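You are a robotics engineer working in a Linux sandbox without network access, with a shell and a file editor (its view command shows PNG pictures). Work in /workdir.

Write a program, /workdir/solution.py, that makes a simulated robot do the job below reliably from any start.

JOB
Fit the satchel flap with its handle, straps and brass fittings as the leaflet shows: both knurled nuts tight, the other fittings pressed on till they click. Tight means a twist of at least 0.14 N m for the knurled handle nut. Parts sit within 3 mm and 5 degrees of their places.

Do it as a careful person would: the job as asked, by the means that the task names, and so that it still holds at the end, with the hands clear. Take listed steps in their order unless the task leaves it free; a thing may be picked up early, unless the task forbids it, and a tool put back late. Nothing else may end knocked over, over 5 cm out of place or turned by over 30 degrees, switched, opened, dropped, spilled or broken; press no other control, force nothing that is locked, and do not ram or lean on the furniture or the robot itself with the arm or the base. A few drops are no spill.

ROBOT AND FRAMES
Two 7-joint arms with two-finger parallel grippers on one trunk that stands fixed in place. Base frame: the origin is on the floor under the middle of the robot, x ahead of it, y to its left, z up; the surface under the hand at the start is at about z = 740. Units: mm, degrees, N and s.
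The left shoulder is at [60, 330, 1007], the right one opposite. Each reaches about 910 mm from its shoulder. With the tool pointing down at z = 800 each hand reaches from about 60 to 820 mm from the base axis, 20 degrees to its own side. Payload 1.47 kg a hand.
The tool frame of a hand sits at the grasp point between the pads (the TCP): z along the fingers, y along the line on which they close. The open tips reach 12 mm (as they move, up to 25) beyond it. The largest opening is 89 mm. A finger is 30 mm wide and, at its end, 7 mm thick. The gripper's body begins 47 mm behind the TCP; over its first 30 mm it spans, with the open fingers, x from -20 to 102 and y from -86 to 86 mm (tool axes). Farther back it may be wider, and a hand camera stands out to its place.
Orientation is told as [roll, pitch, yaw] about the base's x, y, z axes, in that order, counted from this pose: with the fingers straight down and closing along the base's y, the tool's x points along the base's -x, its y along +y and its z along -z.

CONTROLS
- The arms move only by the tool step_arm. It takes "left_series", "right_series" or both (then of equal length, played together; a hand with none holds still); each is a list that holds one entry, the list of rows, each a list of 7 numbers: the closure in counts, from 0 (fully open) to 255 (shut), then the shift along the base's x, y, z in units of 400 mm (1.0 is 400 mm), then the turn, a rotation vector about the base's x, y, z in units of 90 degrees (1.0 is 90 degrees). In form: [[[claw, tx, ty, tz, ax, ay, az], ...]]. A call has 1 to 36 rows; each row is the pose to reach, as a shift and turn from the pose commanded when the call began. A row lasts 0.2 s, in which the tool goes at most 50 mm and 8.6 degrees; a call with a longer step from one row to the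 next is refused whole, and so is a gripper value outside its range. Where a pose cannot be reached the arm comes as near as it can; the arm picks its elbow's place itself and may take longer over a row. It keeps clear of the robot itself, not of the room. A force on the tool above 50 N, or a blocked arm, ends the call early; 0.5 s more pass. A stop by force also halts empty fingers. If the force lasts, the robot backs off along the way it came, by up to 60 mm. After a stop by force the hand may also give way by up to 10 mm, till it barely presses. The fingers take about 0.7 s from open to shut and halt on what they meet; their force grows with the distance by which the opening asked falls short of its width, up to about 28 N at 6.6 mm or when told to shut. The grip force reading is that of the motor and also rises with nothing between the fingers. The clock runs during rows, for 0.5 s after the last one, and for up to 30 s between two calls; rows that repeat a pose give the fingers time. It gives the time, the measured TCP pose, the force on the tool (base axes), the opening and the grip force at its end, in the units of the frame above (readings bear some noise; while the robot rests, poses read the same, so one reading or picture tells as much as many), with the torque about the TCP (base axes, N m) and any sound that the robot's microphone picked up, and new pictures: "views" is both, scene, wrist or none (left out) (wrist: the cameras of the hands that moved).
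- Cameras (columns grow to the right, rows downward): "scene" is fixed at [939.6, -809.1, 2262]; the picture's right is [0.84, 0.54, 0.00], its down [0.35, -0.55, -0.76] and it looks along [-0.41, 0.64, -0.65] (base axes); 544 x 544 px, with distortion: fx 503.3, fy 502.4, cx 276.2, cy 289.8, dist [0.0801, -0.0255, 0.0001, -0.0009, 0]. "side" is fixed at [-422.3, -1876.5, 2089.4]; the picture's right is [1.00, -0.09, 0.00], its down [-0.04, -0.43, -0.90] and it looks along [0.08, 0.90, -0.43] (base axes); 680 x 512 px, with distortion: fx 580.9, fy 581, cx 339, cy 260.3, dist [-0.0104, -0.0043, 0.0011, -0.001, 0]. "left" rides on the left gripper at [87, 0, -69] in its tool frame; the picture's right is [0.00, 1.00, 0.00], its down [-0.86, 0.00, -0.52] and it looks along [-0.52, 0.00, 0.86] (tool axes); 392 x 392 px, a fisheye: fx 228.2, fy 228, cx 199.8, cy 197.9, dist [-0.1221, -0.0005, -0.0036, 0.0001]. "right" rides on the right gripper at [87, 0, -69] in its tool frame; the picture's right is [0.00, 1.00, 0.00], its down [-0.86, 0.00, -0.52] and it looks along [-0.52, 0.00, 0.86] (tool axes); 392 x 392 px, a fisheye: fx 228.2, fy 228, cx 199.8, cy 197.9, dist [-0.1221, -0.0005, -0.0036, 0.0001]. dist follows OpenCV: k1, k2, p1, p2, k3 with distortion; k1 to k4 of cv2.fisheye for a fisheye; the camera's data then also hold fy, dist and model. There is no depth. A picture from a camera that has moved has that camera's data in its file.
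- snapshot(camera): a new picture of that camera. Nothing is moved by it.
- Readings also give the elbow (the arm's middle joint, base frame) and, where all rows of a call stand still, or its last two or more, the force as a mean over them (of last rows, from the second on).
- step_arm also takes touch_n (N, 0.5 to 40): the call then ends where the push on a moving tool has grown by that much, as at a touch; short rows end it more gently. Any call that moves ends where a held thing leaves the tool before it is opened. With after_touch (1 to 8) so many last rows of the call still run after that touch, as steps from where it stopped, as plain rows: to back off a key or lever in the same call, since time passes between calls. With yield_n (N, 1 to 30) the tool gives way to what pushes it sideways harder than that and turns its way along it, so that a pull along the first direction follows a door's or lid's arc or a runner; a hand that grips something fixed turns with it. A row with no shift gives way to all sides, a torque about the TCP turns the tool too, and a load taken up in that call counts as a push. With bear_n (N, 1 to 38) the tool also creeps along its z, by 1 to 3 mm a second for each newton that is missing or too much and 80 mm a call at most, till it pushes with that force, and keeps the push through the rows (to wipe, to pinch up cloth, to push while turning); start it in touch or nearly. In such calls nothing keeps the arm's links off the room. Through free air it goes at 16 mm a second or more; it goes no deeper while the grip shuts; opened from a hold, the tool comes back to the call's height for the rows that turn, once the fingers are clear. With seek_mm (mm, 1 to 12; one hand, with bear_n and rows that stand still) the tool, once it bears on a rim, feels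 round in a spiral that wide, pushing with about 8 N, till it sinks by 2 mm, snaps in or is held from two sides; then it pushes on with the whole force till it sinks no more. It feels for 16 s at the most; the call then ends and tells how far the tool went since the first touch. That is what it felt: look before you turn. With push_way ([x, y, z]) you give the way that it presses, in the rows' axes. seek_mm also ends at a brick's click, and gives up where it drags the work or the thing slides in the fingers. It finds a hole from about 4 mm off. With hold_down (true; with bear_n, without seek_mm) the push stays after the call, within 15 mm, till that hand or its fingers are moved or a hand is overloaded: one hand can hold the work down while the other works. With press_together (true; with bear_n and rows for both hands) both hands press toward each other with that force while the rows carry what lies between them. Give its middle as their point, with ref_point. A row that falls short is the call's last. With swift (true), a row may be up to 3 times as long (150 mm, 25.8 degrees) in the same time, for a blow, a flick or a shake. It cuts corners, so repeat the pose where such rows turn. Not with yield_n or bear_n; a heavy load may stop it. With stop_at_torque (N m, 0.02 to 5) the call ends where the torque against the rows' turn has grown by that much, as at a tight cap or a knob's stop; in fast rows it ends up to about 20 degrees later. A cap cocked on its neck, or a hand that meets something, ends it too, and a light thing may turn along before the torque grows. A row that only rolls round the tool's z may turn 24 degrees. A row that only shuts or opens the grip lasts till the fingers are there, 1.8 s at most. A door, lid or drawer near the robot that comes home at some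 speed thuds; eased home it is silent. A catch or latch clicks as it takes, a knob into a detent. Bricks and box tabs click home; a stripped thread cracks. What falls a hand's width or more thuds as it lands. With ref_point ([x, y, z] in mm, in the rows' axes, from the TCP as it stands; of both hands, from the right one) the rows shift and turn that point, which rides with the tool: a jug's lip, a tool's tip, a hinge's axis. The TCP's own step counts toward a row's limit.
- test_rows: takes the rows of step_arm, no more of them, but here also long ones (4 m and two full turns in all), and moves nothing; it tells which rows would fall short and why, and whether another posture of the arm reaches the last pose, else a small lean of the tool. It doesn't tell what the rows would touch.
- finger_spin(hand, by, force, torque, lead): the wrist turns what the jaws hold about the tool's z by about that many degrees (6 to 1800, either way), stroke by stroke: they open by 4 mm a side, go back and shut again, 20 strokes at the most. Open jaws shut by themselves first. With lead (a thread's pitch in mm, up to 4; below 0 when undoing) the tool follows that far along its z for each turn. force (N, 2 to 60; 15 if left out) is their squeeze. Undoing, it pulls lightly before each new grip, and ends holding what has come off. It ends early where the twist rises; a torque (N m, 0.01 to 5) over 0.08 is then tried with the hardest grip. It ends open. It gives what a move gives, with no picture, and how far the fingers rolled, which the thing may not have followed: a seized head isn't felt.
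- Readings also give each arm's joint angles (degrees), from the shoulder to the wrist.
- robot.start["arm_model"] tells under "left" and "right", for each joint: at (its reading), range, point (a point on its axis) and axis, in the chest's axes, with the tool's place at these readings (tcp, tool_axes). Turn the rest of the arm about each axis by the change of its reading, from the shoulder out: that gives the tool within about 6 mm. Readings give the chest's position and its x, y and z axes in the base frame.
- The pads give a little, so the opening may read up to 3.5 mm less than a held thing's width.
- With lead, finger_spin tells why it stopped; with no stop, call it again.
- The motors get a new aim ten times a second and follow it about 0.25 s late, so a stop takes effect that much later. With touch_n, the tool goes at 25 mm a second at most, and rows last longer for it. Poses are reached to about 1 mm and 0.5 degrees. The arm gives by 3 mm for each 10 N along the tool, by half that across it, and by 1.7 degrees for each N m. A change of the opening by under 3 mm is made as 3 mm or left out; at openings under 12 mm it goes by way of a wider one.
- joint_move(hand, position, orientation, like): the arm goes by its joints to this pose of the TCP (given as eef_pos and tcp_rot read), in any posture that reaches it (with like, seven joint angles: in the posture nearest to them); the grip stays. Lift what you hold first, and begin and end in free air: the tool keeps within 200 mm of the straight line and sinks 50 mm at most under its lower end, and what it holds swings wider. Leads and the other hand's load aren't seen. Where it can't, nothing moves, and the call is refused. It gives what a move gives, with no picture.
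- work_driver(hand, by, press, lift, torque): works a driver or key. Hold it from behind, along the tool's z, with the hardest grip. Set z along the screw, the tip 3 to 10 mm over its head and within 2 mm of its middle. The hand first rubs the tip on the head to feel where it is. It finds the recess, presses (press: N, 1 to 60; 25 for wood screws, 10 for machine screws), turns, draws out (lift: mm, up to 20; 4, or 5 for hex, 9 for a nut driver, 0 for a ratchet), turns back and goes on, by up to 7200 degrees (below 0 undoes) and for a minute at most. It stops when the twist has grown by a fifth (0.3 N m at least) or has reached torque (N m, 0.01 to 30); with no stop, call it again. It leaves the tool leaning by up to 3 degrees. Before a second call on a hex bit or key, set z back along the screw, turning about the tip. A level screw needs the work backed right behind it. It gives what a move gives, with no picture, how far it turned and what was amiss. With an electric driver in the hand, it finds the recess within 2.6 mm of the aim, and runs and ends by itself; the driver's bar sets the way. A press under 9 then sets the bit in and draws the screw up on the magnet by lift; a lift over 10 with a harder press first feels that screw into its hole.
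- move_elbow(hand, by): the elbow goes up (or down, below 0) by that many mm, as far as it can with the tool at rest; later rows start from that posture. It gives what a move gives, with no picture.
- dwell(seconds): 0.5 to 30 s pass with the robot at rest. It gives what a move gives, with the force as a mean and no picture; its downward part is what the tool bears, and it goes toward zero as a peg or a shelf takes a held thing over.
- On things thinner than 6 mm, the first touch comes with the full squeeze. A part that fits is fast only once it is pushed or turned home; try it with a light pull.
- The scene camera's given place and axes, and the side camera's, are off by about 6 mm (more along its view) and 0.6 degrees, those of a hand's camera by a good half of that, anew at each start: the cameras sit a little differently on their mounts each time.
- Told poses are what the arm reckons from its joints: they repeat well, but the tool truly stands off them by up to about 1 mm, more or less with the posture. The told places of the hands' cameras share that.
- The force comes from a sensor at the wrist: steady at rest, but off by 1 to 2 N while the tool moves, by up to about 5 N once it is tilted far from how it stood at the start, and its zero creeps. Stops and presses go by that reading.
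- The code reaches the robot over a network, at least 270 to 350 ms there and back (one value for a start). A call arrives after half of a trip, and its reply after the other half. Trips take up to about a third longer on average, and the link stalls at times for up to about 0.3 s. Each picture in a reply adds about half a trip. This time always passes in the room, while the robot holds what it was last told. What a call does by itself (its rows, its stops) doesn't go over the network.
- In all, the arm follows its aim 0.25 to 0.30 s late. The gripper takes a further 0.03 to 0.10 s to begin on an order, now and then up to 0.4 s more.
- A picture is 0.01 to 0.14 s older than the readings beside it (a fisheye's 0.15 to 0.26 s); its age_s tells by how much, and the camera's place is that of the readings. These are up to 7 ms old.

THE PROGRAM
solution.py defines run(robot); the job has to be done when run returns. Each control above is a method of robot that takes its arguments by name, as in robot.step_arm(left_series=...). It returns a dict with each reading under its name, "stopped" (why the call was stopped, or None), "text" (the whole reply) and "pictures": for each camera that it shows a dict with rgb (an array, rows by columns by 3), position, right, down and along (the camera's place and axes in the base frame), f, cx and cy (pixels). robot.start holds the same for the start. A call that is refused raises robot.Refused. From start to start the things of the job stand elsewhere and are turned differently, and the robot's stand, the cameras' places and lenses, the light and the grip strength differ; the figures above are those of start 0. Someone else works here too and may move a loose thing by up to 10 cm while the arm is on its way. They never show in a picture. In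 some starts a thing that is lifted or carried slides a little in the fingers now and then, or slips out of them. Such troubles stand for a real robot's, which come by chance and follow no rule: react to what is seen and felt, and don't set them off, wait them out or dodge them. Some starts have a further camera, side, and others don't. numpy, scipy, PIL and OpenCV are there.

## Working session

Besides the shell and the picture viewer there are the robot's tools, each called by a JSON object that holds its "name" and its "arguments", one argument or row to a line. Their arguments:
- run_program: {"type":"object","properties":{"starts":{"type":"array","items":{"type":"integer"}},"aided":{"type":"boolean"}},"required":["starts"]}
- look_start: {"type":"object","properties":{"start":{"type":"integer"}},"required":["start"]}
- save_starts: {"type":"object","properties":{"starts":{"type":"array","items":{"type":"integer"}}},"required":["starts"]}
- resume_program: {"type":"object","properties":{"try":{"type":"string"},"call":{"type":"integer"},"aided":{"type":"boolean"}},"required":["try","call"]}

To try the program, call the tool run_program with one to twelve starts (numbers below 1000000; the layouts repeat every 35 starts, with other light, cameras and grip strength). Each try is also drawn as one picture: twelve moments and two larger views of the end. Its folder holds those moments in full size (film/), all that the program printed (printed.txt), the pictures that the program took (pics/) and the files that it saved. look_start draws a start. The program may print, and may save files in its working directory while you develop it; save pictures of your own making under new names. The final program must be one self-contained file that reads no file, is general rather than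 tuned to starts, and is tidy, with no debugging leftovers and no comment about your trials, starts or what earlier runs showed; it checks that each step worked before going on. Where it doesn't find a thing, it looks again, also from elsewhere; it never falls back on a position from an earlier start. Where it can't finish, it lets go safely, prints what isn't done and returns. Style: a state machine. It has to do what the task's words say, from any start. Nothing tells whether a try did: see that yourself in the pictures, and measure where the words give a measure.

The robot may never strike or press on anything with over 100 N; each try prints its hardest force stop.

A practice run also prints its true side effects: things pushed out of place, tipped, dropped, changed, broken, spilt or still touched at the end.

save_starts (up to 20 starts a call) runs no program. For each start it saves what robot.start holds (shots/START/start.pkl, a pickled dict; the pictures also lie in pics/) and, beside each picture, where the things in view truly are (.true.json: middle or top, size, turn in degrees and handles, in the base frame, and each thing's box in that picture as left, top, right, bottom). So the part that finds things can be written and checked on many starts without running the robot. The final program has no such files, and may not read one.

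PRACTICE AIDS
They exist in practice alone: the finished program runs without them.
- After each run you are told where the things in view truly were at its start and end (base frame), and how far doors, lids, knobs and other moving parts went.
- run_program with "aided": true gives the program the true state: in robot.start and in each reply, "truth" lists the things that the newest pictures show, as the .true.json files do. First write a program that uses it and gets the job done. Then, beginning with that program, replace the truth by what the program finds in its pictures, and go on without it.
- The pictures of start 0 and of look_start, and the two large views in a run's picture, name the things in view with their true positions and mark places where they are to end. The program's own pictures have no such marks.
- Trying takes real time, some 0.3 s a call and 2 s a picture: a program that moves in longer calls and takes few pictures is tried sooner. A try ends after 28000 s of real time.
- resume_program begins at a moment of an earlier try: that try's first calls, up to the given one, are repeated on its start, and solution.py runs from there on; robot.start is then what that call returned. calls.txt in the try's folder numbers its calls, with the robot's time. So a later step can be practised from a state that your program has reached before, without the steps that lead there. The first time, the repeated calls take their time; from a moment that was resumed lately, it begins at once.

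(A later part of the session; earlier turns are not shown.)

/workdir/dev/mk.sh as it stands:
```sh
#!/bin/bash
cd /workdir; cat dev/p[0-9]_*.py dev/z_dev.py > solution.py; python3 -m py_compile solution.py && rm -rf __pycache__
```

```bash
cd /workdir; cat dev/p7_plan.py dev/p8_job.py
```

```text
# ---------------------------------------------------------------- planning

# How an arm takes a part: side is the tool's facing less the part's yaw, goal the pose to bring it to.
Move = namedtuple('Move', 'cost arm side pitch goal')
NEVER = 1e6


def grasp(shape, poses, side, pitch):
    """The stances in which the fingers hold a part; pitched fingers hold it near their lower corner."""
    poses = np.asarray(poses, float)
    facing = poses[..., 3] + shape.grip[3] + side
    behind = np.interp(pitch, (0, 10, 20, 45, 55), (15, 7, 3.5, 0, -1))
    corner = carry(poses, shape.grip[:3]) - behind * heading(facing)
    return stance_for(corner, (-15, 0, tip_reach(shape.width)), facing, pitch)


def drawn_back(stances, by):
    stances = np.array(stances, float)
    stances[..., :3] -= by * tool_axes(stances)[..., 2]
    return stances


def open_for(shape):
    return round(shape.width + 12)


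def turned(pose, angles):
    return pose + np.outer(angles, (0, 0, 0, 1))


class Planner:
    """Finds grasps and ways for one part, among the things now on the bench."""

    def __init__(self, bench, thing=None):
        self.bench, self.thing = bench, thing
        self.tight, self.wide = bench.heights(2, thing), bench.heights(8, thing)

    def cost(self, arm, stances, opening):
        """How awkward the stances are; NEVER for those that the arm cannot take."""
        slack = np.minimum(arm.slack(stances) - 3, arm.slack(drawn_back(stances, 60)))
        costs = np.full(len(stances), NEVER)
        able = np.flatnonzero((slack > 1) & (arm.winding(stances) < arm.SWING))
        tight, wide, leaflets = (self.bench.headroom(chart, stances[able], tool_points(opening))
                                 for chart in (self.tight, self.wide, self.bench.slopes))
        costs[able] = (NEVER * (leaflets < 0) + 15 * np.clip(-tight, 0, 20) + np.clip(-wide, 0, 15)
                       + np.clip(12 - slack[able], 0, None) + np.clip(25 - leaflets, 0, None)
                       + (arm.winding(stances[able]) / 80) ** 4)
        return costs

    def takings(self, arm, pose, pitch):
        shape = self.thing.shape
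        return zip(self.cost(arm, grasp(shape, pose, shape.sides, pitch), open_for(shape)), shape.sides)

    def direct(self, arm, pose, target):
        """The best way to take the part from a pose straight to its place, or None."""
        shape, moves = self.thing.shape, []
        goals = turned(target, np.arange(0, 360, shape.period or 15))
        for pitch in (0, 5, 10) if shape in LEATHER else (0,):
            for taking, side in sorted(self.takings(arm, pose, pitch))[:2]:
                costs = self.cost(arm, grasp(shape, goals, side, pitch), open_for(shape) - 4)
                moves.append(Move(taking + costs.min() + 2 * pitch, arm, side, pitch, goals[costs.argmin()]))
        best = min(moves, key=lambda move: move.cost)
        return best if best.cost < NEVER else None

    def ferry(self, arms, target):
        """The best way to bring the part to where the first arm can take it to its place, or None."""
        pose = self.thing.pose
        takings = [(cost + 1.5 * pitch + 12 * rank, rank, side, pitch) for rank, arm in enumerate(arms)
                   for pitch in (0, 10, 20, 28, 35, 42, 49, 55) for cost, side in self.takings(arm, pose, pitch)]
        for cost, rank, side, pitch in sorted(takings)[:6]:
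            goal = self.free_spot(arms[rank], side, pitch, arms[0], target) if cost < NEVER else None
            if goal is not None:
                return Move(cost, arms[rank], side, pitch, goal)
        return None

    def free_spot(self, arm, side, pitch, fitter, target):
        """A pose on a bare mat in which arm can leave the part, for fitter to take it to its place."""
        bench, shape = self.bench, self.thing.shape
        taken = np.float32(cv2.dilate(np.uint8(~bench.mat | (self.wide > 0)), disc(2)))
        spots = bench.points[::7, ::7][taken[::7, ::7] == 0]
        footprint = np.vstack([underside(shape), carry(shape.grip, box_points(
            ((-18, 18), (-shape.width / 2 - 16, shape.width / 2 + 16), (0, 0)), 6))]) * (1, 1, 0)
        options = []
        for yaw in np.arange(0, 360, 20.0):
            poses = np.column_stack([spots, np.full(len(spots), yaw)])
            stances = grasp(shape, poses, side, pitch)
            able = (arm.slack(stances) > 15) & (arm.winding(stances) < 150)
            able &= (fitter.slack(grasp(shape, poses, 0, 0)) > 25) & (apart(poses, arm.shoulder) > 200 + 6 * pitch)
            able[able] = bench.at(taken, carry(poses[able], footprint)).max(1) == 0
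            costs = apart(poses, self.thing.pose) + 0.6 * arm.winding(stances)
            options += [(costs[k], poses[k], stances[k]) for k in np.flatnonzero(able)]
        for _, pose, stance in sorted(options, key=lambda option: option[0])[:400:4]:
            if self.cost(arm, stance[None], open_for(shape))[0] < 30 and self.direct(fitter, pose, target):
                return pose
        return None

    def stroke(self, arm, target):
        """The widest run of facings, from high to low, through which the fingers can turn a nut."""
        facings = arm.outward(target) + np.arange(150, -151, -5.0)
        stances = grasp(NUT, target, facings - target[3], 0)
        free = self.bench.headroom(self.bench.slopes, stances, tool_points(open_for(NUT))) > 4
        runs = np.split(np.arange(len(free)), np.flatnonzero(np.diff(free)) + 1)
        run = max((run for run in runs if free[run[0]]), key=len, default=[0])
        run = run[max(0, len(run) // 2 - 17):][:35]
        return facings[run[0]], facings[run[-1]]

    def route(self, arm, goal, hold=None):
        """A way to the goal, or to a stance above it, on which hand and load clear everything."""
        chart = np.maximum(np.maximum(self.bench.heights(5, self.thing if hold is not None else None),
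                                      self.bench.slopes), self.bench.FLOOR)
        hand, start, options = tool_points(int(np.ceil(arm.opening))), arm.stance, []

        def lifted(way):
            room = self.bench.headroom(chart, way, hand) - (15 if hold is None else 7)
            if hold is not None:
                load = carry(hold, underside(self.thing.shape))
                room = np.minimum(room, self.bench.headroom(chart, way, held=load) - 7)
            return way[:, 2] - np.minimum(room, 0)

        for detour in (0, 70, 150, 250):
            back = np.array([-detour, 0, 0, 0, 0])
            way = arm.within_reach(np.vstack([start, arm.spread([start, start + back, goal + back, goal], 10, 2.6)]))
            for _ in range(2):
                way[:, 2] = maximum_filter1d(lifted(way), 7)
                way = arm.within_reach(way)
            climb = np.abs(np.diff(np.r_[start[2], way[:, 2], goal[2]])).sum()
            cramped = apart(way, arm.shoulder).min() < min(250, apart(start, arm.shoulder), apart(goal, arm.shoulder)) - 20
            options.append((len(way) + climb / 2.5 + 100 * cramped, way))
            if climb < abs(goal[2] - start[2]) + 80 and not cramped:
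                break
        way = min(options, key=lambda option: option[0])[1]
        end = arm.within_reach(np.r_[goal[:2], lifted(goal[None]), goal[3:]])
        return np.vstack([way[:1], way[:1], way[3::3], way[-1:], end])


# ---------------------------------------------------------------- the job

class State(enum.Enum):
    PREPARE = enum.auto()
    SURVEY = enum.auto()
    CALIBRATE = enum.auto()
    LIST_PARTS = enum.auto()
    CHOOSE = enum.auto()
    FIND = enum.auto()
    PICK = enum.auto()
    SET_DOWN = enum.auto()
    ALIGN = enum.auto()
    LAY = enum.auto()
    SCREW = enum.auto()
    SNAP = enum.auto()
    VERIFY = enum.auto()
    RECOVER = enum.auto()
    FINISH = enum.auto()
    END = enum.auto()


class Job:
    """The state machine: each state is a method that returns the next state."""
    HUB = np.array([540.0, 200.0, 1030.0, -15.0, 0.0])
    PARKED = np.array([330.0, -640.0, 1060.0, -49.0, 0.0])
    ASIDE = np.array([520.0, 400.0, 1030.0, 9.0, 0.0])

    def __init__(self, robot):
        self.robot = robot
        self.left, self.right = Arm(robot, 'left'), Arm(robot, 'right')
        self.arm, self.bench, self.views = self.left, None, []
        self.todo, self.thing, self.move, self.hold = list(PLACES), None, None, None
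        self.calibrated, self.setbacks, self.surveys = False, 0, 0

    def run(self):
        state = State.PREPARE
        while state is not State.END:
            try:
                state = getattr(self, state.name.lower())()
            except (Trouble, self.robot.Refused) as trouble:
                print(f'{state.name.lower()}: {trouble}')
                self.setbacks += 1
                state = State.END if state is State.FINISH else State.RECOVER

    # ---- steps that several states share

    @property
    def place(self):
        return self.todo[0]

    @property
    def target(self):
        return self.bench.pose_of(self.place)

    def travel(self, goal, **options):
        self.arm.go(Planner(self.bench, self.thing).route(self.arm, goal, self.hold), **options)

    def look(self, stance):
        self.travel(stance, rest=2, views='wrist')
        return self.bench.shade(self.arm.view())

    def overhead(self, point):
        """The stance, clear of the tallest things, from which the camera looks straight down on a point."""
        stance = stance_for(np.r_[point[:2], 0], CAMERA_IN_TOOL, self.left.outward(np.r_[point[:2], 0]), 30)
        return self.left.within_reach(np.r_[stance[:2], 1045, stance[3:]], 5)

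    def use(self, arm):
        """Puts the other arm out of the way, and mends the posture of this one."""
        if arm is not self.arm:
            self.travel(self.ASIDE if self.arm is self.left else self.PARKED)
            self.arm = arm
        if arm is self.left and arm.leaning:
            self.travel(self.HUB)
            arm.straighten(self.HUB)

    def refit_flap(self, view):
        """Takes the flap's pose from a close picture; tells whether it showed where it was expected."""
        flap, _, agreeing = fit_stitches([view], np.r_[self.bench.flap[:2], TABLE, self.bench.flap[3]], (4, 4, 0.4, 1))
        if agreeing > 40:
            self.bench.flap = flap
        return agreeing > 40

    def stance_holding(self, pose):
        """The stance that brings the held part to a pose."""
        facing = pose[3] - self.hold[3]
        return np.r_[pose[:3] - carry((0, 0, 0, facing), self.hold[:3]), facing, self.move.pitch]

    def held_pose(self):
        return compose(self.arm.stance[:4], self.hold)

    def release(self, gap=8):
        self.thing.pose, self.hold = self.held_pose(), None
        self.arm.grip(self.thing.shape.width + gap)

    # ---- getting to know the bench

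    def prepare(self):
        self.right.straighten(self.PARKED)
        self.left.straighten(self.HUB)
        return State.SURVEY

    def survey(self):
        self.use(self.left)
        if self.bench:
            self.travel(self.overhead(self.bench.flap))
        self.left.ask_opening(89)
        for point in ((560, 270), (680, 300), (480, 100), (640, 500)):
            self.left.go(self.overhead(point), rest=2, views='wrist')
            self.views = [self.left.view()]
            found = [judge(self.views, FLAP, pose) for pose in spot(self.views, FLAP, (200, -200), (1000, 700), TABLE, 3)]
            score, flap = max(found, key=lambda match: match[0], default=(0, None))
            if score > FLAP.sure:
                break
        else:
            raise Trouble('the flap is not to be seen')
        self.bench = self.bench or Bench(flap)
        self.bench.flap = flap
        shift = 45 * heading(130 * self.surveys)[:2] * (self.surveys > 0)
        for offset in ((-130, 170), (-170, -220), (-170, -460), (50, -460), (50, -230), (50, 30), (30, 300)):
            self.left.go(self.overhead(flap[:2] + offset + shift), rest=2, views='wrist')
            self.views.append(self.left.view())
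        self.surveys += 1
        self.bench.find_leaflets(self.views)
        if not self.bench.leaflets:
            raise Trouble('the leaflet is not to be seen')
        return State.CALIBRATE

    def calibrate(self):
        """Finds how the left camera sits on its mount, from the flap's stitches seen from four sides."""
        way = self.left.outward(self.bench.flap)
        middle = self.bench.flap[:2] - 25 * heading(way)[:2]
        views = [self.look(np.r_[middle, z, way + swing, pitch])
                 for swing, z, pitch in ((0, 900, 25), (-110, 835, 0), (0, 835, 0), (110, 835, 0))]
        flap, mount, agreeing = fit_stitches(views, self.bench.flap, (8, 8, 0.5, 2), self.left.mount, (10, 6, 3, 2))
        if agreeing < 200:
            raise Trouble("the flap's stitches do not show")
        self.bench.flap, self.left.mount = flap, mount
        return State.LIST_PARTS

    def list_parts(self):
        for view in self.views:
            view.remount(self.left.mount)
        self.bench.find_leaflets(self.views)
        self.bench.find_parts([self.bench.shade(view) for view in self.views], self.todo)
        return State.CHOOSE

    # ---- fetching a part

    def choose(self):
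        if not self.todo:
            return State.FINISH
        things = [thing for thing in self.bench.loose if thing.shape is self.place.shape]
        if not things:
            self.setbacks += 2
            return State.SURVEY if self.setbacks < 12 else State.FINISH
        self.thing = min(things, key=lambda thing: apart(thing.pose, self.left.shoulder))
        return State.FIND

    def plan(self):
        planner = Planner(self.bench, self.thing)
        self.move = planner.direct(self.left, self.thing.pose, self.target)
        self.ferrying = self.move is None
        self.move = self.move or planner.ferry((self.left, self.right), self.target)
        if self.move is None:
            raise Trouble(f'the {self.thing.shape.name} is out of reach')
        return grasp(self.thing.shape, self.thing.pose, self.move.side, self.move.pitch)

    def recognise(self, view):
        """The part's pose in a picture, where it was or within a hand's width of it; None if it is not there."""
        bench, thing, shape = self.bench, self.thing, self.thing.shape
        others = bench.standing(thing)[1 + len(bench.racks):]
        found = [Thing(shape, *judge([view], shape, np.r_[thing.pose[:2], z, thing.pose[3]])[::-1])
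                 for z in bench.levels(shape, thing.pose)]
        best = max(found, key=lambda match: match.score)
        if best.score < shape.sure + 0.08:
            found += [match for z in bench.levels(shape, thing.pose)
                      for match in bench.search([view], shape, thing.pose - 130, thing.pose + 130, z, 10)]
        found = [match for match in found if match.score > shape.sure and not bench.clashes(match, others)]
        return max(found, key=lambda match: match.score).pose if found else None

    def find(self):
        thing = self.thing
        for _ in range(4):
            stance = self.plan()
            self.use(self.move.arm)
            self.arm.ask_opening(open_for(thing.shape))
            pose = self.recognise(self.look(drawn_back(stance, 60)))
            if pose is None:
                pose = self.recognise(self.look(self.arm.within_reach(drawn_back(stance, 190))))
                if pose is None:
                    self.bench.loose.remove(thing)
                    print(f'a {thing.shape.name} is not where it was')
                    return State.CHOOSE
                thing.pose = pose
                continue
            if thing.shape.period:
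                pose[3] = thing.pose[3] + wrap(pose[3] - thing.pose[3], thing.shape.period)
            else:
                pose[3] = thing.pose[3]
            near = apart(pose, thing.pose) < 9 and abs(pose[3] - thing.pose[3]) < 9
            thing.pose = pose
            if near:
                return State.PICK
        raise Trouble(f'the {thing.shape.name} does not stay where it is seen')

    def pick(self):
        arm, shape, pose = self.arm, self.thing.shape, self.thing.pose
        stance = grasp(shape, pose, self.move.side, self.move.pitch)
        if arm.follow([raised(stance, 24), stance], step=5, touch_n=4):
            if arm.stance[2] > stance[2] + 2.5:
                raise Trouble(f'the fingers met something above the {shape.name}')
            arm.go(raised(arm.stance, 1.2))
        arm.grip(0)
        if abs(arm.opening - shape.width) > 2:
            arm.grip(open_for(shape))
            raise Trouble(f'the fingers did not close on the {shape.name}')
        self.hold = relative(arm.stance, pose) * (1, 0, 1, 0) - (0, 0, 0, self.move.side)
        return State.SET_DOWN if self.ferrying else State.ALIGN

    def set_down(self):
        stance = self.stance_holding(self.move.goal)
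        self.travel(stance)
        self.arm.follow(raised(stance, -3), step=3, touch_n=2.5)
        if self.arm.stance[2] > stance[2] + 4:
            raise Trouble('something lies where the part was to be left')
        self.release(12)
        self.thing.pose[2] = TABLE
        self.arm.go(drawn_back(raised(self.arm.stance, 15), 15), step=10)
        return State.FIND

    # ---- fitting a part

    def goal(self):
        """The part's place, turned as the plan has it."""
        target, period = self.target, self.thing.shape.period
        return np.r_[target[:3], target[3] + np.round((self.move.goal[3] - target[3]) / period) * period
                     if period else self.move.goal[3]]

    def align(self):
        arm, shape = self.arm, self.thing.shape
        if shape is NUT:
            self.stroke = Planner(self.bench, self.thing).stroke(arm, self.target)
            self.move.goal[3] = self.stroke[0] + self.hold[3]
        view = self.look(self.stance_holding(self.goal()))
        if not self.refit_flap(view):
            raise Trouble('the flap is not where it was')
        seen, score = fit_edges([view], shape, self.held_pose(), (4, 1, 0, 1))
        note('held', shape.name, (relative(arm.stance, seen) - self.hold).round(2), round(score, 2))
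        return State.LAY if shape in LEATHER else State.SCREW if shape is NUT else State.SNAP

    def lower(self, touch):
        """Brings the held part down on its place till it touches; tells how far above it that was."""
        stance = self.stance_holding(self.goal())
        above = raised(stance, self.place.posts - self.place.pose[2] + 4)
        self.arm.go(np.r_[stance[:2], self.arm.stance[2], stance[3:]])
        self.arm.follow([above, raised(stance, -1.5)], step=2.5, touch_n=touch)
        note('lower', (self.arm.stance - self.arm.unwound(stance)).round(1), self.arm.read('ft_force'))
        return self.arm.stance[2] - stance[2]

    def lay(self):
        gap = self.lower(5)
        if gap > self.place.posts - self.place.pose[2] - 4:
            raise Trouble(f'the {self.thing.shape.name} rests on its posts')
        self.release()
        return State.VERIFY

    def screw(self):
        arm, (high, low) = self.arm, self.stroke
        gap, turned_by = self.lower(3), 0.0
        top = self.stance_holding(self.goal())
        for _ in range(60):
            before = arm.stance[3]
            stopped = arm.roll(low - before, 20, stop_at_torque=0.08)
            turned_by += before - arm.stance[3]
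            note('stroke', round(turned_by), arm.read('ft_force'), arm.read('wrist_torque'), arm.stance.round(1), bool(stopped))
            arm.grip(NUT.width + 8)
            arm.roll(high - arm.stance[3], 23)
            arm.go(raised(top, max(7 - 1.1 * turned_by / 360, 0)))
            arm.grip(0)
            if stopped:
                break
        stopped = arm.roll(max(low - high, -105), 3, stop_at_torque=0.2)
        note('tight', stopped, arm.read('wrist_torque'), round(high - arm.stance[3]))
        if not stopped:
            raise Trouble('the nut does not get tight')
        self.release()
        return State.VERIFY

    def snap(self):
        arm, shape = self.arm, self.thing.shape
        self.lower(3)
        clicked = arm.heard('snap', 'click') or arm.bear(12) or arm.bear(20)
        note('bear', clicked, (self.held_pose() - self.goal()).round(1), arm.read('ft_force'))
        self.release()
        if not clicked:
            stance = grasp(shape, self.goal(), self.move.side, 0)
            stance[2] = self.target[2] + shape.height + tip_reach(0)
            arm.go(raised(stance, 12), step=10)
            arm.grip(0)
            arm.follow(raised(stance, -2), step=2.5, touch_n=4)
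            note('tips', (arm.stance - arm.unwound(stance)).round(1))
            clicked = arm.heard('snap', 'click') or arm.bear(18) or arm.bear(30)
            note('press', clicked, (arm.stance - arm.unwound(stance)).round(1), arm.read('ft_force'))
        if not clicked:
            raise Trouble(f'the {shape.name} did not click')
        return State.VERIFY

    def verify(self):
        arm, shape = self.arm, self.thing.shape
        arm.go(raised(arm.stance, 25), step=8)
        arm.ask_opening(open_for(shape) + 10)
        view = self.look(drawn_back(grasp(shape, self.goal(), self.move.side, self.move.pitch), 60)
                         if shape is not NUT else raised(arm.stance, 35))
        self.refit_flap(view)
        seen, score = fit_edges([view], shape, self.goal(), (4, 4, 0, 4))
        note('verify', shape.name, relative(self.goal(), seen).round(1), round(score, 2))
        self.bench.loose.remove(self.thing)
        self.bench.fitted.append(self.todo.pop(0))
        self.thing, self.setbacks = None, 0
        return State.CHOOSE

    def recover(self):
        if self.setbacks > 3:
            return State.FINISH
        arm = self.arm
        if self.hold is not None and abs(arm.opening - self.thing.shape.width) > 3:
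            self.release()
            self.thing.pose[2] = TABLE
        arm.follow(raised(arm.stance, 20), step=8)
        if self.hold is not None:
            return State.SET_DOWN if self.ferrying else State.ALIGN
        return State.FIND if self.thing else State.SURVEY

    def finish(self):
        if self.hold is not None:
            self.release()
        if self.bench:
            self.travel(self.HUB)
        for place in self.todo:
            print(f'not done: {place.shape.name}')
        return State.END


def run(robot):
    Job(robot).run()
```

```bash
cd /workdir; cat dev/z_dev.py; cat dev/dv.py; cat dev/prep.py; cat dev/lay.py; cat /tmp/t.py; cat dev/pr.sh; ls runs; cat dev/kin.py
```

```text
import pickle, time, os
np.set_printoptions(suppress=True, linewidth=200)
LOG = open('log.txt', 'w'); KEEP = []; JOB = [None]; T0 = time.time()
def note(*a): print(*a, file=LOG, flush=True)
_view = Arm.view
def view(self):
    v = _view(self); j = JOB[0]
    k = dict(pic=self.reply['pictures'][self.hand], tcp=self.read('eef_pos'), axes=self.axes, opening=self.opening, mount=self.mount.copy(), balance=self.balance,
             state=j.now, hand=self.hand, truth=self.reply.get('truth'), hold=None if j.hold is None else j.hold.copy(), flap=j.bench and j.bench.flap.copy(),
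             thing=j.thing and (j.thing.shape.name, j.thing.pose.copy()), place=len(PLACES) - len(j.todo), leaflets=j.bench and j.bench.leaflets)
    pickle.dump(k, open('views.pkl', 'ab')); KEEP.append(0); v.index = len(KEEP) - 1
    if j.thing and k['truth']:
        c = j.held_pose() if j.hold is not None else j.thing.pose
        T = [t for t in k['truth'] if t['name'] == j.thing.shape.name]
        if T:
            t = min(T, key=lambda t: apart(t['centre'], c))
            note(f'  view {v.index} true', (np.array(t['centre'][:2]) - c[:2]).round(1), 'z', t['foot_top_z'][0], round(c[2], 1), 'yaw', t['yaw'], round(wrap(c[3]), 1), 'tilt', t['tilt'])
        else: note(f'  view {v.index}')
    else: note(f'  view {v.index}')
    return v
Arm.view = view
class Counted:
    def __init__(s, robot): s.r = robot; s.n = 0; s.t = 0
    def __getattr__(s, name):
        f = getattr(s.r, name)
        if name in ('start', 'Refused'): return f
        def g(*a, **k):
            o = f(*a, **k); s.n += 1; s.t = o.get('time', s.t)
            extra = [l for l in o['text'].splitlines() if l.startswith(('heard', 'stopped', 'hardest')) and 'changed by as much' not in l and 'torque grew' not in l]
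            if extra: note('   !', s.n, extra)
            return o
        return g
def wrap_state(name):
    f = getattr(Job, name)
    def g(self):
        self.now = name; note(f'{name.upper()} call {self.robot.n} t {self.robot.t:.0f} real {time.time()-T0:.0f}', self.thing.shape.name if self.thing else '')
        try: r = f(self)
        except Exception as e:
            note('   TROUBLE', repr(e)); raise
        if name == 'list_parts': note('  parts', ' '.join(f'{t.shape.name.split()[-1]}({t.pose[0]:.0f},{t.pose[1]:.0f},{t.pose[2]:.0f}):{t.score:.2f}' for t in self.bench.loose), self.bench.flap.round(1), self.left.mount.round(2))
        if name == 'find' and self.move: note('  move', round(self.move.cost), self.move.arm.hand, self.move.side, self.move.pitch, 'ferry' if self.ferrying else '', self.move.goal.round(), self.thing.pose.round(1), 'J', self.arm.read('joint angles')[:3].round())
        if name == 'verify': pickle.dump((self.robot.n, self.bench, self.left.mount, self.left.balance, self.right.balance, len(self.todo)), open(f'snap{len(PLACES)-len(self.todo)}.pkl', 'wb')) if 0 else None
        return r
    setattr(Job, name, g)
for s_ in State:
    if s_ is not State.END: wrap_state(s_.name.lower())
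def run(robot):
    j = JOB[0] = Job(Counted(robot)); j.run(); note('END', j.robot.n, j.robot.t, round(time.time() - T0), 'todo', len(j.todo))
import sys; sys.path.insert(0,"/workdir/dev")
import glob,json,pickle,time
import numpy as np
from PIL import Image
np.set_printoptions(suppress=True,linewidth=170,precision=2)
exec(''.join(open(f).read() for f in sorted(glob.glob('/workdir/dev/p[0-9]_*.py'))))
class FakeArm:
    def __init__(s,k,balance,mount):
        s.k=k; s.axes=k['axes']; s.opening=k['opening']; s.balance=balance; s.mount=np.array(mount,float)
        x=s.axes[:,0]; s.stance=np.r_[k['tcp'],bearing(x),np.degrees(np.arcsin(x[2]))]
    def read(s,n): return s.k['tcp']
def mk(k,balance,mount=np.zeros(6)): return View(k['pic'],FakeArm(k,balance,mount))
def survey(run):
    K=pickle.load(open(f'/workdir/runs/{run}/survey.pkl','rb')); b=white_balance(K[0]['pic']['rgb'])
    return [mk(k,b) for k in K[2:]]
def draw(v,items,zoom=4,box=None,gain=1.3,mask=True):
    im=np.clip(v.rgb*gain,0,255)
    if mask: im[v.clear==0]+=np.array([0,30,60])
    im=cv2.resize(np.clip(im,0,255).astype(np.uint8),None,fx=zoom,fy=zoom,interpolation=cv2.INTER_CUBIC)
    al=[]
    for sh,pose in items:
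        P=sh.edges(local(pose,v.eye))[0] if sh.rims else sh.probes[:,:2].reshape(-1,3)
        uv=(v.project(carry(pose,P))+.5)*zoom-.5; al.append(uv)
        for u in uv: cv2.circle(im,(int(round(u[0]*8)),int(round(u[1]*8))),6,(0,255,255),-1,cv2.LINE_AA,3)
    if isinstance(box,str):
        al=np.vstack(al); a=np.clip(al.min(0)-8*zoom,0,None).astype(int); b=(al.max(0)+8*zoom).astype(int); im=im[a[1]:b[1],a[0]:b[0]]
    elif box is not None: im=im[box[1]*zoom:box[3]*zoom,box[0]*zoom:box[2]*zoom]
    return im
def sheet(ims,width=1900,out='/tmp/a.png'):
    rows=[[]];w=0
    for i in ims:
        if i.size==0: continue
        if i.shape[1]>width: i=i[:,:width]
        if w+i.shape[1]>width: rows.append([]);w=0
        rows[-1].append(i);w+=i.shape[1]+3
    o=[]
    for r in rows:
        H=max(i.shape[0] for i in r); a=np.hstack([np.pad(i,((0,H-i.shape[0]+3),(0,3),(0,0))) for i in r]); o.append(a)
    W=max(a.shape[1] for a in o)
    Image.fromarray(np.vstack([np.pad(a,((0,0),(0,W-a.shape[1]),(0,0))) for a in o])).save(out)
exec(open('/workdir/dev/dv.py').read())
from lay import things
def prep(s):
    V=survey(f'017_start{s}')
    F=spot(V[:1],FLAP,(200,-200),(1000,700),TABLE,3); sc,fp=judge(V[:1],FLAP,F[0])
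    fp,m,n=fit_stitches(V[-4:],fp,(8,8,1,2),np.zeros(6),(10,6,3,2))
    for v in V: v.remount(m)
    return V,fp
if __name__=='__main__':
  ims=[]
  for s in (1,7,9,10,11):
    V,fp=prep(s)
    P=grid(fp[:2]+(-340,-700),fp[:2]+(360,480),1.3,748.)
    best=np.zeros(P.shape[:2]); im=np.zeros(P.shape[:2]+(3,))
    for v in V[:9]:
        m=v.merit(P); im=np.where((m>best)[...,None],v.at(v.rgb,P),im); best=np.maximum(best,m)
    ims.append(np.clip(im[::-1,::-1]*1.3,0,255).astype(np.uint8))
  sheet(ims)
exec(open('/workdir/dev/dv.py').read())
def things(s):
    out={}
    for f in glob.glob(f'/workdir/shots/{s}/pics/*.true.json'):
        d=json.load(open(f)); d=d if isinstance(d,list) else d.get('things',d)
        for t in d:
            out[(t['name'],tuple(t['centre']))]=t
    return list(out.values())
if __name__=='__main__':
  for s in range(20):
    T=things(s); S=np.array([60,330]);SR=np.array([60,-330])
    f=[t for t in T if 'flap' in t['name']][0]; fp=(*f['centre'][:2],740,f['yaw'])
    d=np.linalg.norm(carry(fp,[[118,70,0],[-118,70,0],[85,-72,0],[-85,-72,0]])[:,:2]-S,axis=1)
    far=[]
    for t in T:
        c=np.array(t['centre'][:2]); dl=np.linalg.norm(c-S); dr=np.linalg.norm(c-SR)
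        if min(dl,dr)>700 and 'flap' not in t['name']: far.append(f"{t['name'].split()[-1]}({c[0]:.0f},{c[1]:.0f},{t['yaw']:.0f})L{dl:.0f}R{dr:.0f}")
    yaws=[(t['name'].split()[-1],int(t['yaw'])) for t in T if t['name'].split()[-1] in('strap','tab','handle')]
    print(s,len(T),fp[:2],fp[3],'post',d.max().round(),sorted(set(yaws)),' '.join(far))
exec(open('/workdir/dev/prep.py').read().split("if __name__")[0])
class R:
    def __init__(s,n): s.start=pickle.load(open(f'/workdir/shots/{n}/start.pkl','rb'))
ims=[]
for s in (1,7,9,10,11):
    V,fp=prep(s); V=V[:9]; t=time.time(); B=Bench(fp); B.find_leaflets(V); t1=time.time(); B.find_parts([B.shade(v) for v in V],PLACES)
    print(s,round(t1-t,1),round(time.time()-t1,1),len(B.leaflets),len(B.loose),' '.join(f'{t.shape.name.split()[-1]}({t.pose[2]:.0f}):{t.score:.2f}' for t in B.loose))
    h=np.maximum(B.heights(2),B.slopes); im=cv2.applyColorMap(np.uint8(255*ramp(h,0,60)**.5),cv2.COLORMAP_TURBO)[...,::-1].copy(); im[B.mat&(h==0)]=(90,90,90)
    L,Rr=Arm(R(s),'left'),Arm(R(s),'right')
    for pl in PLACES:
        th=min([t for t in B.loose if t.shape is pl.shape],key=lambda t:apart(t.pose,L.shoulder)); t=time.time()
        P=Planner(B,th); m=P.direct(L,th.pose,B.pose_of(pl)); f=m is None
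        if f: m=P.ferry((L,Rr),B.pose_of(pl))
        if f or m.cost>25: print('    ',pl.shape.name,th.pose.round(),'ferry' if f else '',m and (round(m.cost),m.arm.hand,m.side,m.pitch,m.goal.round()),round(time.time()-t,1))
        if pl.shape is NUT: print('     stroke',P.stroke(L,B.pose_of(pl)))
        B.loose.remove(th); B.fitted.append(pl)
    ims.append(im[::-1,::-1])
sheet(ims)
#!/bin/bash
d=$(ls -d /workdir/runs/* | tail -1); [ -n "$1" ] && d=$(ls -d /workdir/runs/$1*)
cat $d/printed.txt | sed 's/stopped in row/STOP/; s/(left hand): the force on the tool changed by as much//' | cut -c1-${2:-220}
002_start0
003_start0
004_start5
005_start5
006_start5
007_start5
008_start5
009_start5
010_start5
011_start5
012_start5
013_start5
014_start5
015_start5
016_start0
016_start11
016_start7
016_start9
017_start1
017_start10
017_start11
017_start18
017_start7
017_start9
018_start18
019_start18
020_start18
exec(open('/workdir/dev/dv.py').read())
M=pickle.load(open('/workdir/shots/18/start.pkl','rb'))['arm_model']['left']
def fk(q,M=M):
    R=np.eye(3);t=np.zeros(3);P=[];A=[]
    for k in range(7):
        p=np.array(M['point'][k]);a=np.array(M['axis'][k])
        P.append(R@p+t);A.append(R@a)
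        r=turn(a*(q[k]-M['at'][k])); t=R@(p-r@p)+t; R=R@r
    c=np.array([0,0,1007.])
    return R@M['tcp']+t+c,R@np.array(M['tool_axes']).T,np.array(P)+c,np.array(A)
def track(q,stances,w=np.ones(7)):
    q=np.array(q,float);Q=[]
    for s in stances:
        for it in range(4):
            p,R,P,A=fk(q); J=np.vstack([np.cross(A,p-P).T/1000,A.T])
            e=np.r_[(s[:3]-p)/1000,np.radians(rotvec_of(tool_axes(s)@R.T))]
            q=q+np.degrees(w*(J.T@np.linalg.solve((J*w)@J.T+1e-6*np.eye(6),e)))
        Q.append(q)
    return np.array(Q)
def side(q):
    p,R,P,A=fk(q); c=P[3]+A[3]*105
    return c+np.array([0,35*np.sqrt(1-A[3][1]**2),0])
if __name__=='__main__':
    log=pickle.load(open(sorted(glob.glob('/workdir/runs/*/log.pkl'))[-1],'rb'))
    for a,b in zip([log[0]]+log,log):
        q=track(a[2],np.linspace(a[1],b[1],30))[-1] if not b[0] else b[2]
        print(b[0].ljust(5),b[1].round(),b[2].round(),b[3].round(),'side',side(b[2]).round()[:2],'pred',(q-b[2]).round()[:3])
```

View /workdir/start0/pics/000_scene.png

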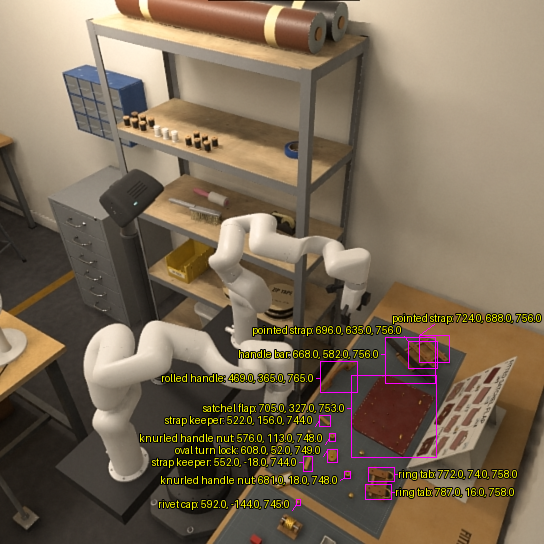

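```bash
cd /workdir; dev/mk.sh
```

```text
(no output)
```

{"name": "run_program", "arguments": {
  "starts": [5],
  "aided": true
}}

```text
start 5: the program ran to its end; ended at 170 s after 50 calls; force stops 0; side effects: none; picture: runs/021_start5/film.png
truly, at the start (base frame, mm): satchel flap middle [546.0, 278.0, 753.0], turned -88.0 degrees; handle bar middle [511.0, 534.0, 756.0], turned -11.0 degrees; pointed strap middle [524.0, 592.0, 756.0], turned -101.0 degrees; pointed strap middle [535.0, 651.0, 756.0], turned -101.0 degrees; ring tab middle [611.0, 69.0, 758.0], turned 12.0 degrees; ring tab middle [624.0, 10.0, 758.0], turned 12.0 degrees; rolled handle middle [377.0, 321.0, 765.0], turned 92.0 degrees; knurled handle nut middle [456.0, 14.0, 748.0], turned -108.0 degrees; strap keeper middle [456.0, -135.0, 744.0], turned -7.0 degrees; knurled handle nut middle [431.0, -40.0, 748.0], turned 134.0 degrees; strap keeper middle [515.0, -183.0, 744.0], turned 139.0 degrees; rivet cap middle [324.0, 307.0, 745.0], turned -30.0 degrees; rivet cap middle [390.0, 104.0, 745.0], turned 8.0 degrees; rivet cap middle [391.0, 164.0, 745.0], turned 38.0 degrees; rivet cap middle [511.0, 54.0, 745.0], turned 131.0 degrees; rivet cap middle [486.0, -39.0, 745.0], turned 60.0 degrees
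truly, at the end (base frame, mm): satchel flap middle [546.0, 277.0, 753.0], turned -88.0 degrees; handle bar middle [617.0, 279.0, 747.0], turned -88.0 degrees; pointed strap middle [524.0, 592.0, 756.0], turned -101.0 degrees; pointed strap middle [535.0, 651.0, 756.0], turned -101.0 degrees; ring tab middle [620.0, 160.0, 764.0], turned -89.0 degrees; ring tab middle [624.0, 10.0, 758.0], turned 12.0 degrees; rolled handle middle [377.0, 321.0, 765.0], turned 92.0 degrees; knurled handle nut middle [456.0, 14.0, 748.0], turned -108.0 degrees; strap keeper middle [456.0, -135.0, 744.0], turned -7.0 degrees; knurled handle nut middle [431.0, -40.0, 748.0], turned 134.0 degrees; strap keeper middle [515.0, -183.0, 744.0], turned 139.0 degrees; rivet cap middle [324.0, 307.0, 745.0], turned -30.0 degrees; rivet cap middle [390.0, 104.0, 745.0], turned 8.0 degrees; rivet cap middle [391.0, 164.0, 745.0], turned 38.0 degrees; rivet cap middle [511.0, 54.0, 745.0], turned 131.0 degrees; rivet cap middle [486.0, -39.0, 745.0], turned 60.0 degrees
survey: stopped in row 9 (left hand): the arm was blocked; the commanded pose is now the measured one
lay: the ring tab rests on its posts
lay: the ring tab rests on its posts
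lay: the ring tab rests on its posts
lay: the ring tab rests on its posts
not done: ring tab
not done: ring tab
not done: rolled handle
not done: knurled handle nut
not done: knurled handle nut
not done: pointed strap
not done: pointed strap
not done: rivet cap
not done: rivet cap
not done: rivet cap
not done: rivet cap
not done: rivet cap
not done: rivet cap
not done: strap keeper
not done: strap keeper
not done: name card frame
not done: oval turn lock
```

```bash
cd /workdir/runs/021_start5; ls; cat log.txt; cat calls.txt | cut -c1-200 | head -60
```

```text
calls.txt
film
film.png
log.txt
pics
printed.txt
solution.py
views.pkl
PREPARE call 0 t 0 real 0 
SURVEY call 2 t 8 real 4 
  view 0
  view 1
   ! 5 ['stopped in row 9 (left hand): the arm was blocked; the commanded pose is now the measured one']
   TROUBLE Trouble('stopped in row 9 (left hand): the arm was blocked; the commanded pose is now the measured one')
RECOVER call 5 t 16 real 10 
SURVEY call 6 t 18 real 11 
  view 2
  view 3
  view 4
  view 5
  view 6
  view 7
  view 8
  view 9
CALIBRATE call 15 t 42 real 28 
  view 10
  view 11
  view 12
  view 13
LIST_PARTS call 19 t 65 real 40 
  parts bar(511,533,754):0.36 handle(377,319,740):0.40 strap(523,592,754):0.42 strap(538,652,740):0.39 tab(624,10,754):0.43 tab(610,69,754):0.38 frame(707,-150,740):0.54 lock(341,90,740):0.55 keeper(455,-136,740):0.53 keeper(515,-185,740):0.44 nut(455,13,740):0.56 nut(431,-41,740):0.53 cap(418,-87,740):0.46 cap(323,304,740):0.45 cap(486,-41,740):0.44 cap(511,53,740):0.43 cap(391,162,740):0.43 cap(390,103,740):0.42 [546.5 276.5 740.1 272.4] [-4.38  1.47 -3.42 -0.21  0.54 -0.11]
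CHOOSE call 19 t 65 real 67 
FIND call 19 t 65 real 67 handle bar
  view 14 true [0.1 1.3] z 754.0 754.0 yaw -11.0 169.0 tilt 0
  move 1 left 180 0  [616. 279. 745. 452.] [511.2 532.9 754.  169. ] J [  2.  16. -27.]
PICK call 22 t 104 real 82 handle bar
ALIGN call 24 t 109 real 84 handle bar
  view 15 true [-0.6  0.5] z 771.0 772.1 yaw -87.0 92.6 tilt 0
held handle bar [ 0.54 -0.06  0.    0.16] 0.41
LAY call 25 t 113 real 88 handle bar
lower [ 0.3 -0.1 -0.1 -0.2  0.1] [-0.5 -0.7  2.2]
VERIFY call 28 t 120 real 93 handle bar
  view 16 true [ 0.2 -0. ] z 745.0 744.9 yaw -88.0 92.1 tilt 0
verify handle bar [-0.5 -0.3  0.  -0. ] 0.44
CHOOSE call 30 t 124 real 96 
FIND call 30 t 124 real 96 ring tab
  view 17 true [0.7 0.3] z 754.0 754.0 yaw 12.0 13.3 tilt 0
  move 1 left 0 0  [621. 164. 749. 272.] [610.8  68.6 754.   12.7] J [ 40.  34. -18.]
PICK call 31 t 129 real 99 ring tab
ALIGN call 33 t 134 real 102 ring tab
  view 18 true [-0.3 -0.9] z 772.0 771.9 yaw -88.0 -87.6 tilt 0
held ring tab [ 1.3  -0.3   0.    0.24] 0.52
LAY call 34 t 139 real 108 ring tab
lower [ 0.5 -0.1 16.   0.2 -0.1] [ 0.2 -0.6  0.4]
   TROUBLE Trouble('the ring tab rests on its posts')
RECOVER call 36 t 142 real 111 ring tab
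ALIGN call 37 t 144 real 113 ring tab
  view 19 true [-0.5 -1.1] z 771.0 771.5 yaw -88.0 -88.1 tilt 1
held ring tab [ 1.26 -0.24  0.    0.21] 0.51
LAY call 38 t 146 real 116 ring tab
lower [ 0.6 -0.7 16.3  0.  -0. ] [-0.6 -0.3  0.6]
   TROUBLE Trouble('the ring tab rests on its posts')
RECOVER call 40 t 150 real 120 ring tab
ALIGN call 41 t 151 real 122 ring tab
  view 20 true [-1.2 -0.8] z 772.0 772.0 yaw -88.0 -87.6 tilt 0
held ring tab [ 1.06 -0.54  0.    0.08] 0.52
LAY call 42 t 154 real 124 ring tab
lower [ 0.2  0.5 16.3  0.1  0.2] [ 0.2 -0.6  0.8]
   TROUBLE Trouble('the ring tab rests on its posts')
RECOVER call 44 t 157 real 128 ring tab
ALIGN call 45 t 159 real 130 ring tab
  view 21 true [-0.4 -0.7] z 771.0 771.8 yaw -88.0 -88.1 tilt 1
held ring tab [ 1.34 -0.24  0.    0.13] 0.52
LAY call 46 t 161 real 133 ring tab
lower [ 0.6 -0.4 16.1 -0.3 -0.1] [-0.1 -0.4  0.8]
   TROUBLE Trouble('the ring tab rests on its posts')
RECOVER call 48 t 165 real 136 ring tab
FINISH call 48 t 165 real 136 ring tab
END 50 170.1 140 todo 17
1 3.8 s joint_move
2 7.8 s joint_move
3 9.9 s step_arm
4 13.0 s step_arm
5 15.8 s step_arm
6 17.5 s step_arm
7 20.6 s step_arm
8 22.1 s step_arm
9 25.1 s step_arm
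10 28.4 s step_arm
11 31.1 s step_arm
12 33.7 s step_arm
13 36.4 s step_arm
14 39.2 s step_arm
15 42.1 s step_arm
16 49.3 s step_arm
17 54.6 s step_arm
18 60.0 s step_arm
19 65.2 s step_arm
20 97.2 s step_arm
21 99.4 s joint_move
22 104.1 s step_arm
23 108.0 s step_arm
24 109.2 s step_arm
25 113.3 s step_arm
26 114.9 s step_arm
27 118.1 s step_arm
28 119.5 s step_arm
29 121.2 s step_arm
30 123.7 s step_arm
31 128.8 s step_arm
32 132.6 s step_arm
33 134.2 s step_arm
34 138.9 s step_arm
35 140.3 s step_arm
36 142.1 s step_arm
37 143.7 s step_arm
38 146.2 s step_arm
39 147.6 s step_arm
40 149.8 s step_arm
41 151.4 s step_arm
42 153.8 s step_arm
43 155.2 s step_arm
44 157.3 s step_arm
45 158.8 s step_arm
46 161.3 s step_arm
47 162.7 s step_arm
48 164.9 s step_arm
49 166.2 s step_arm
50 170.1 s step_arm
```

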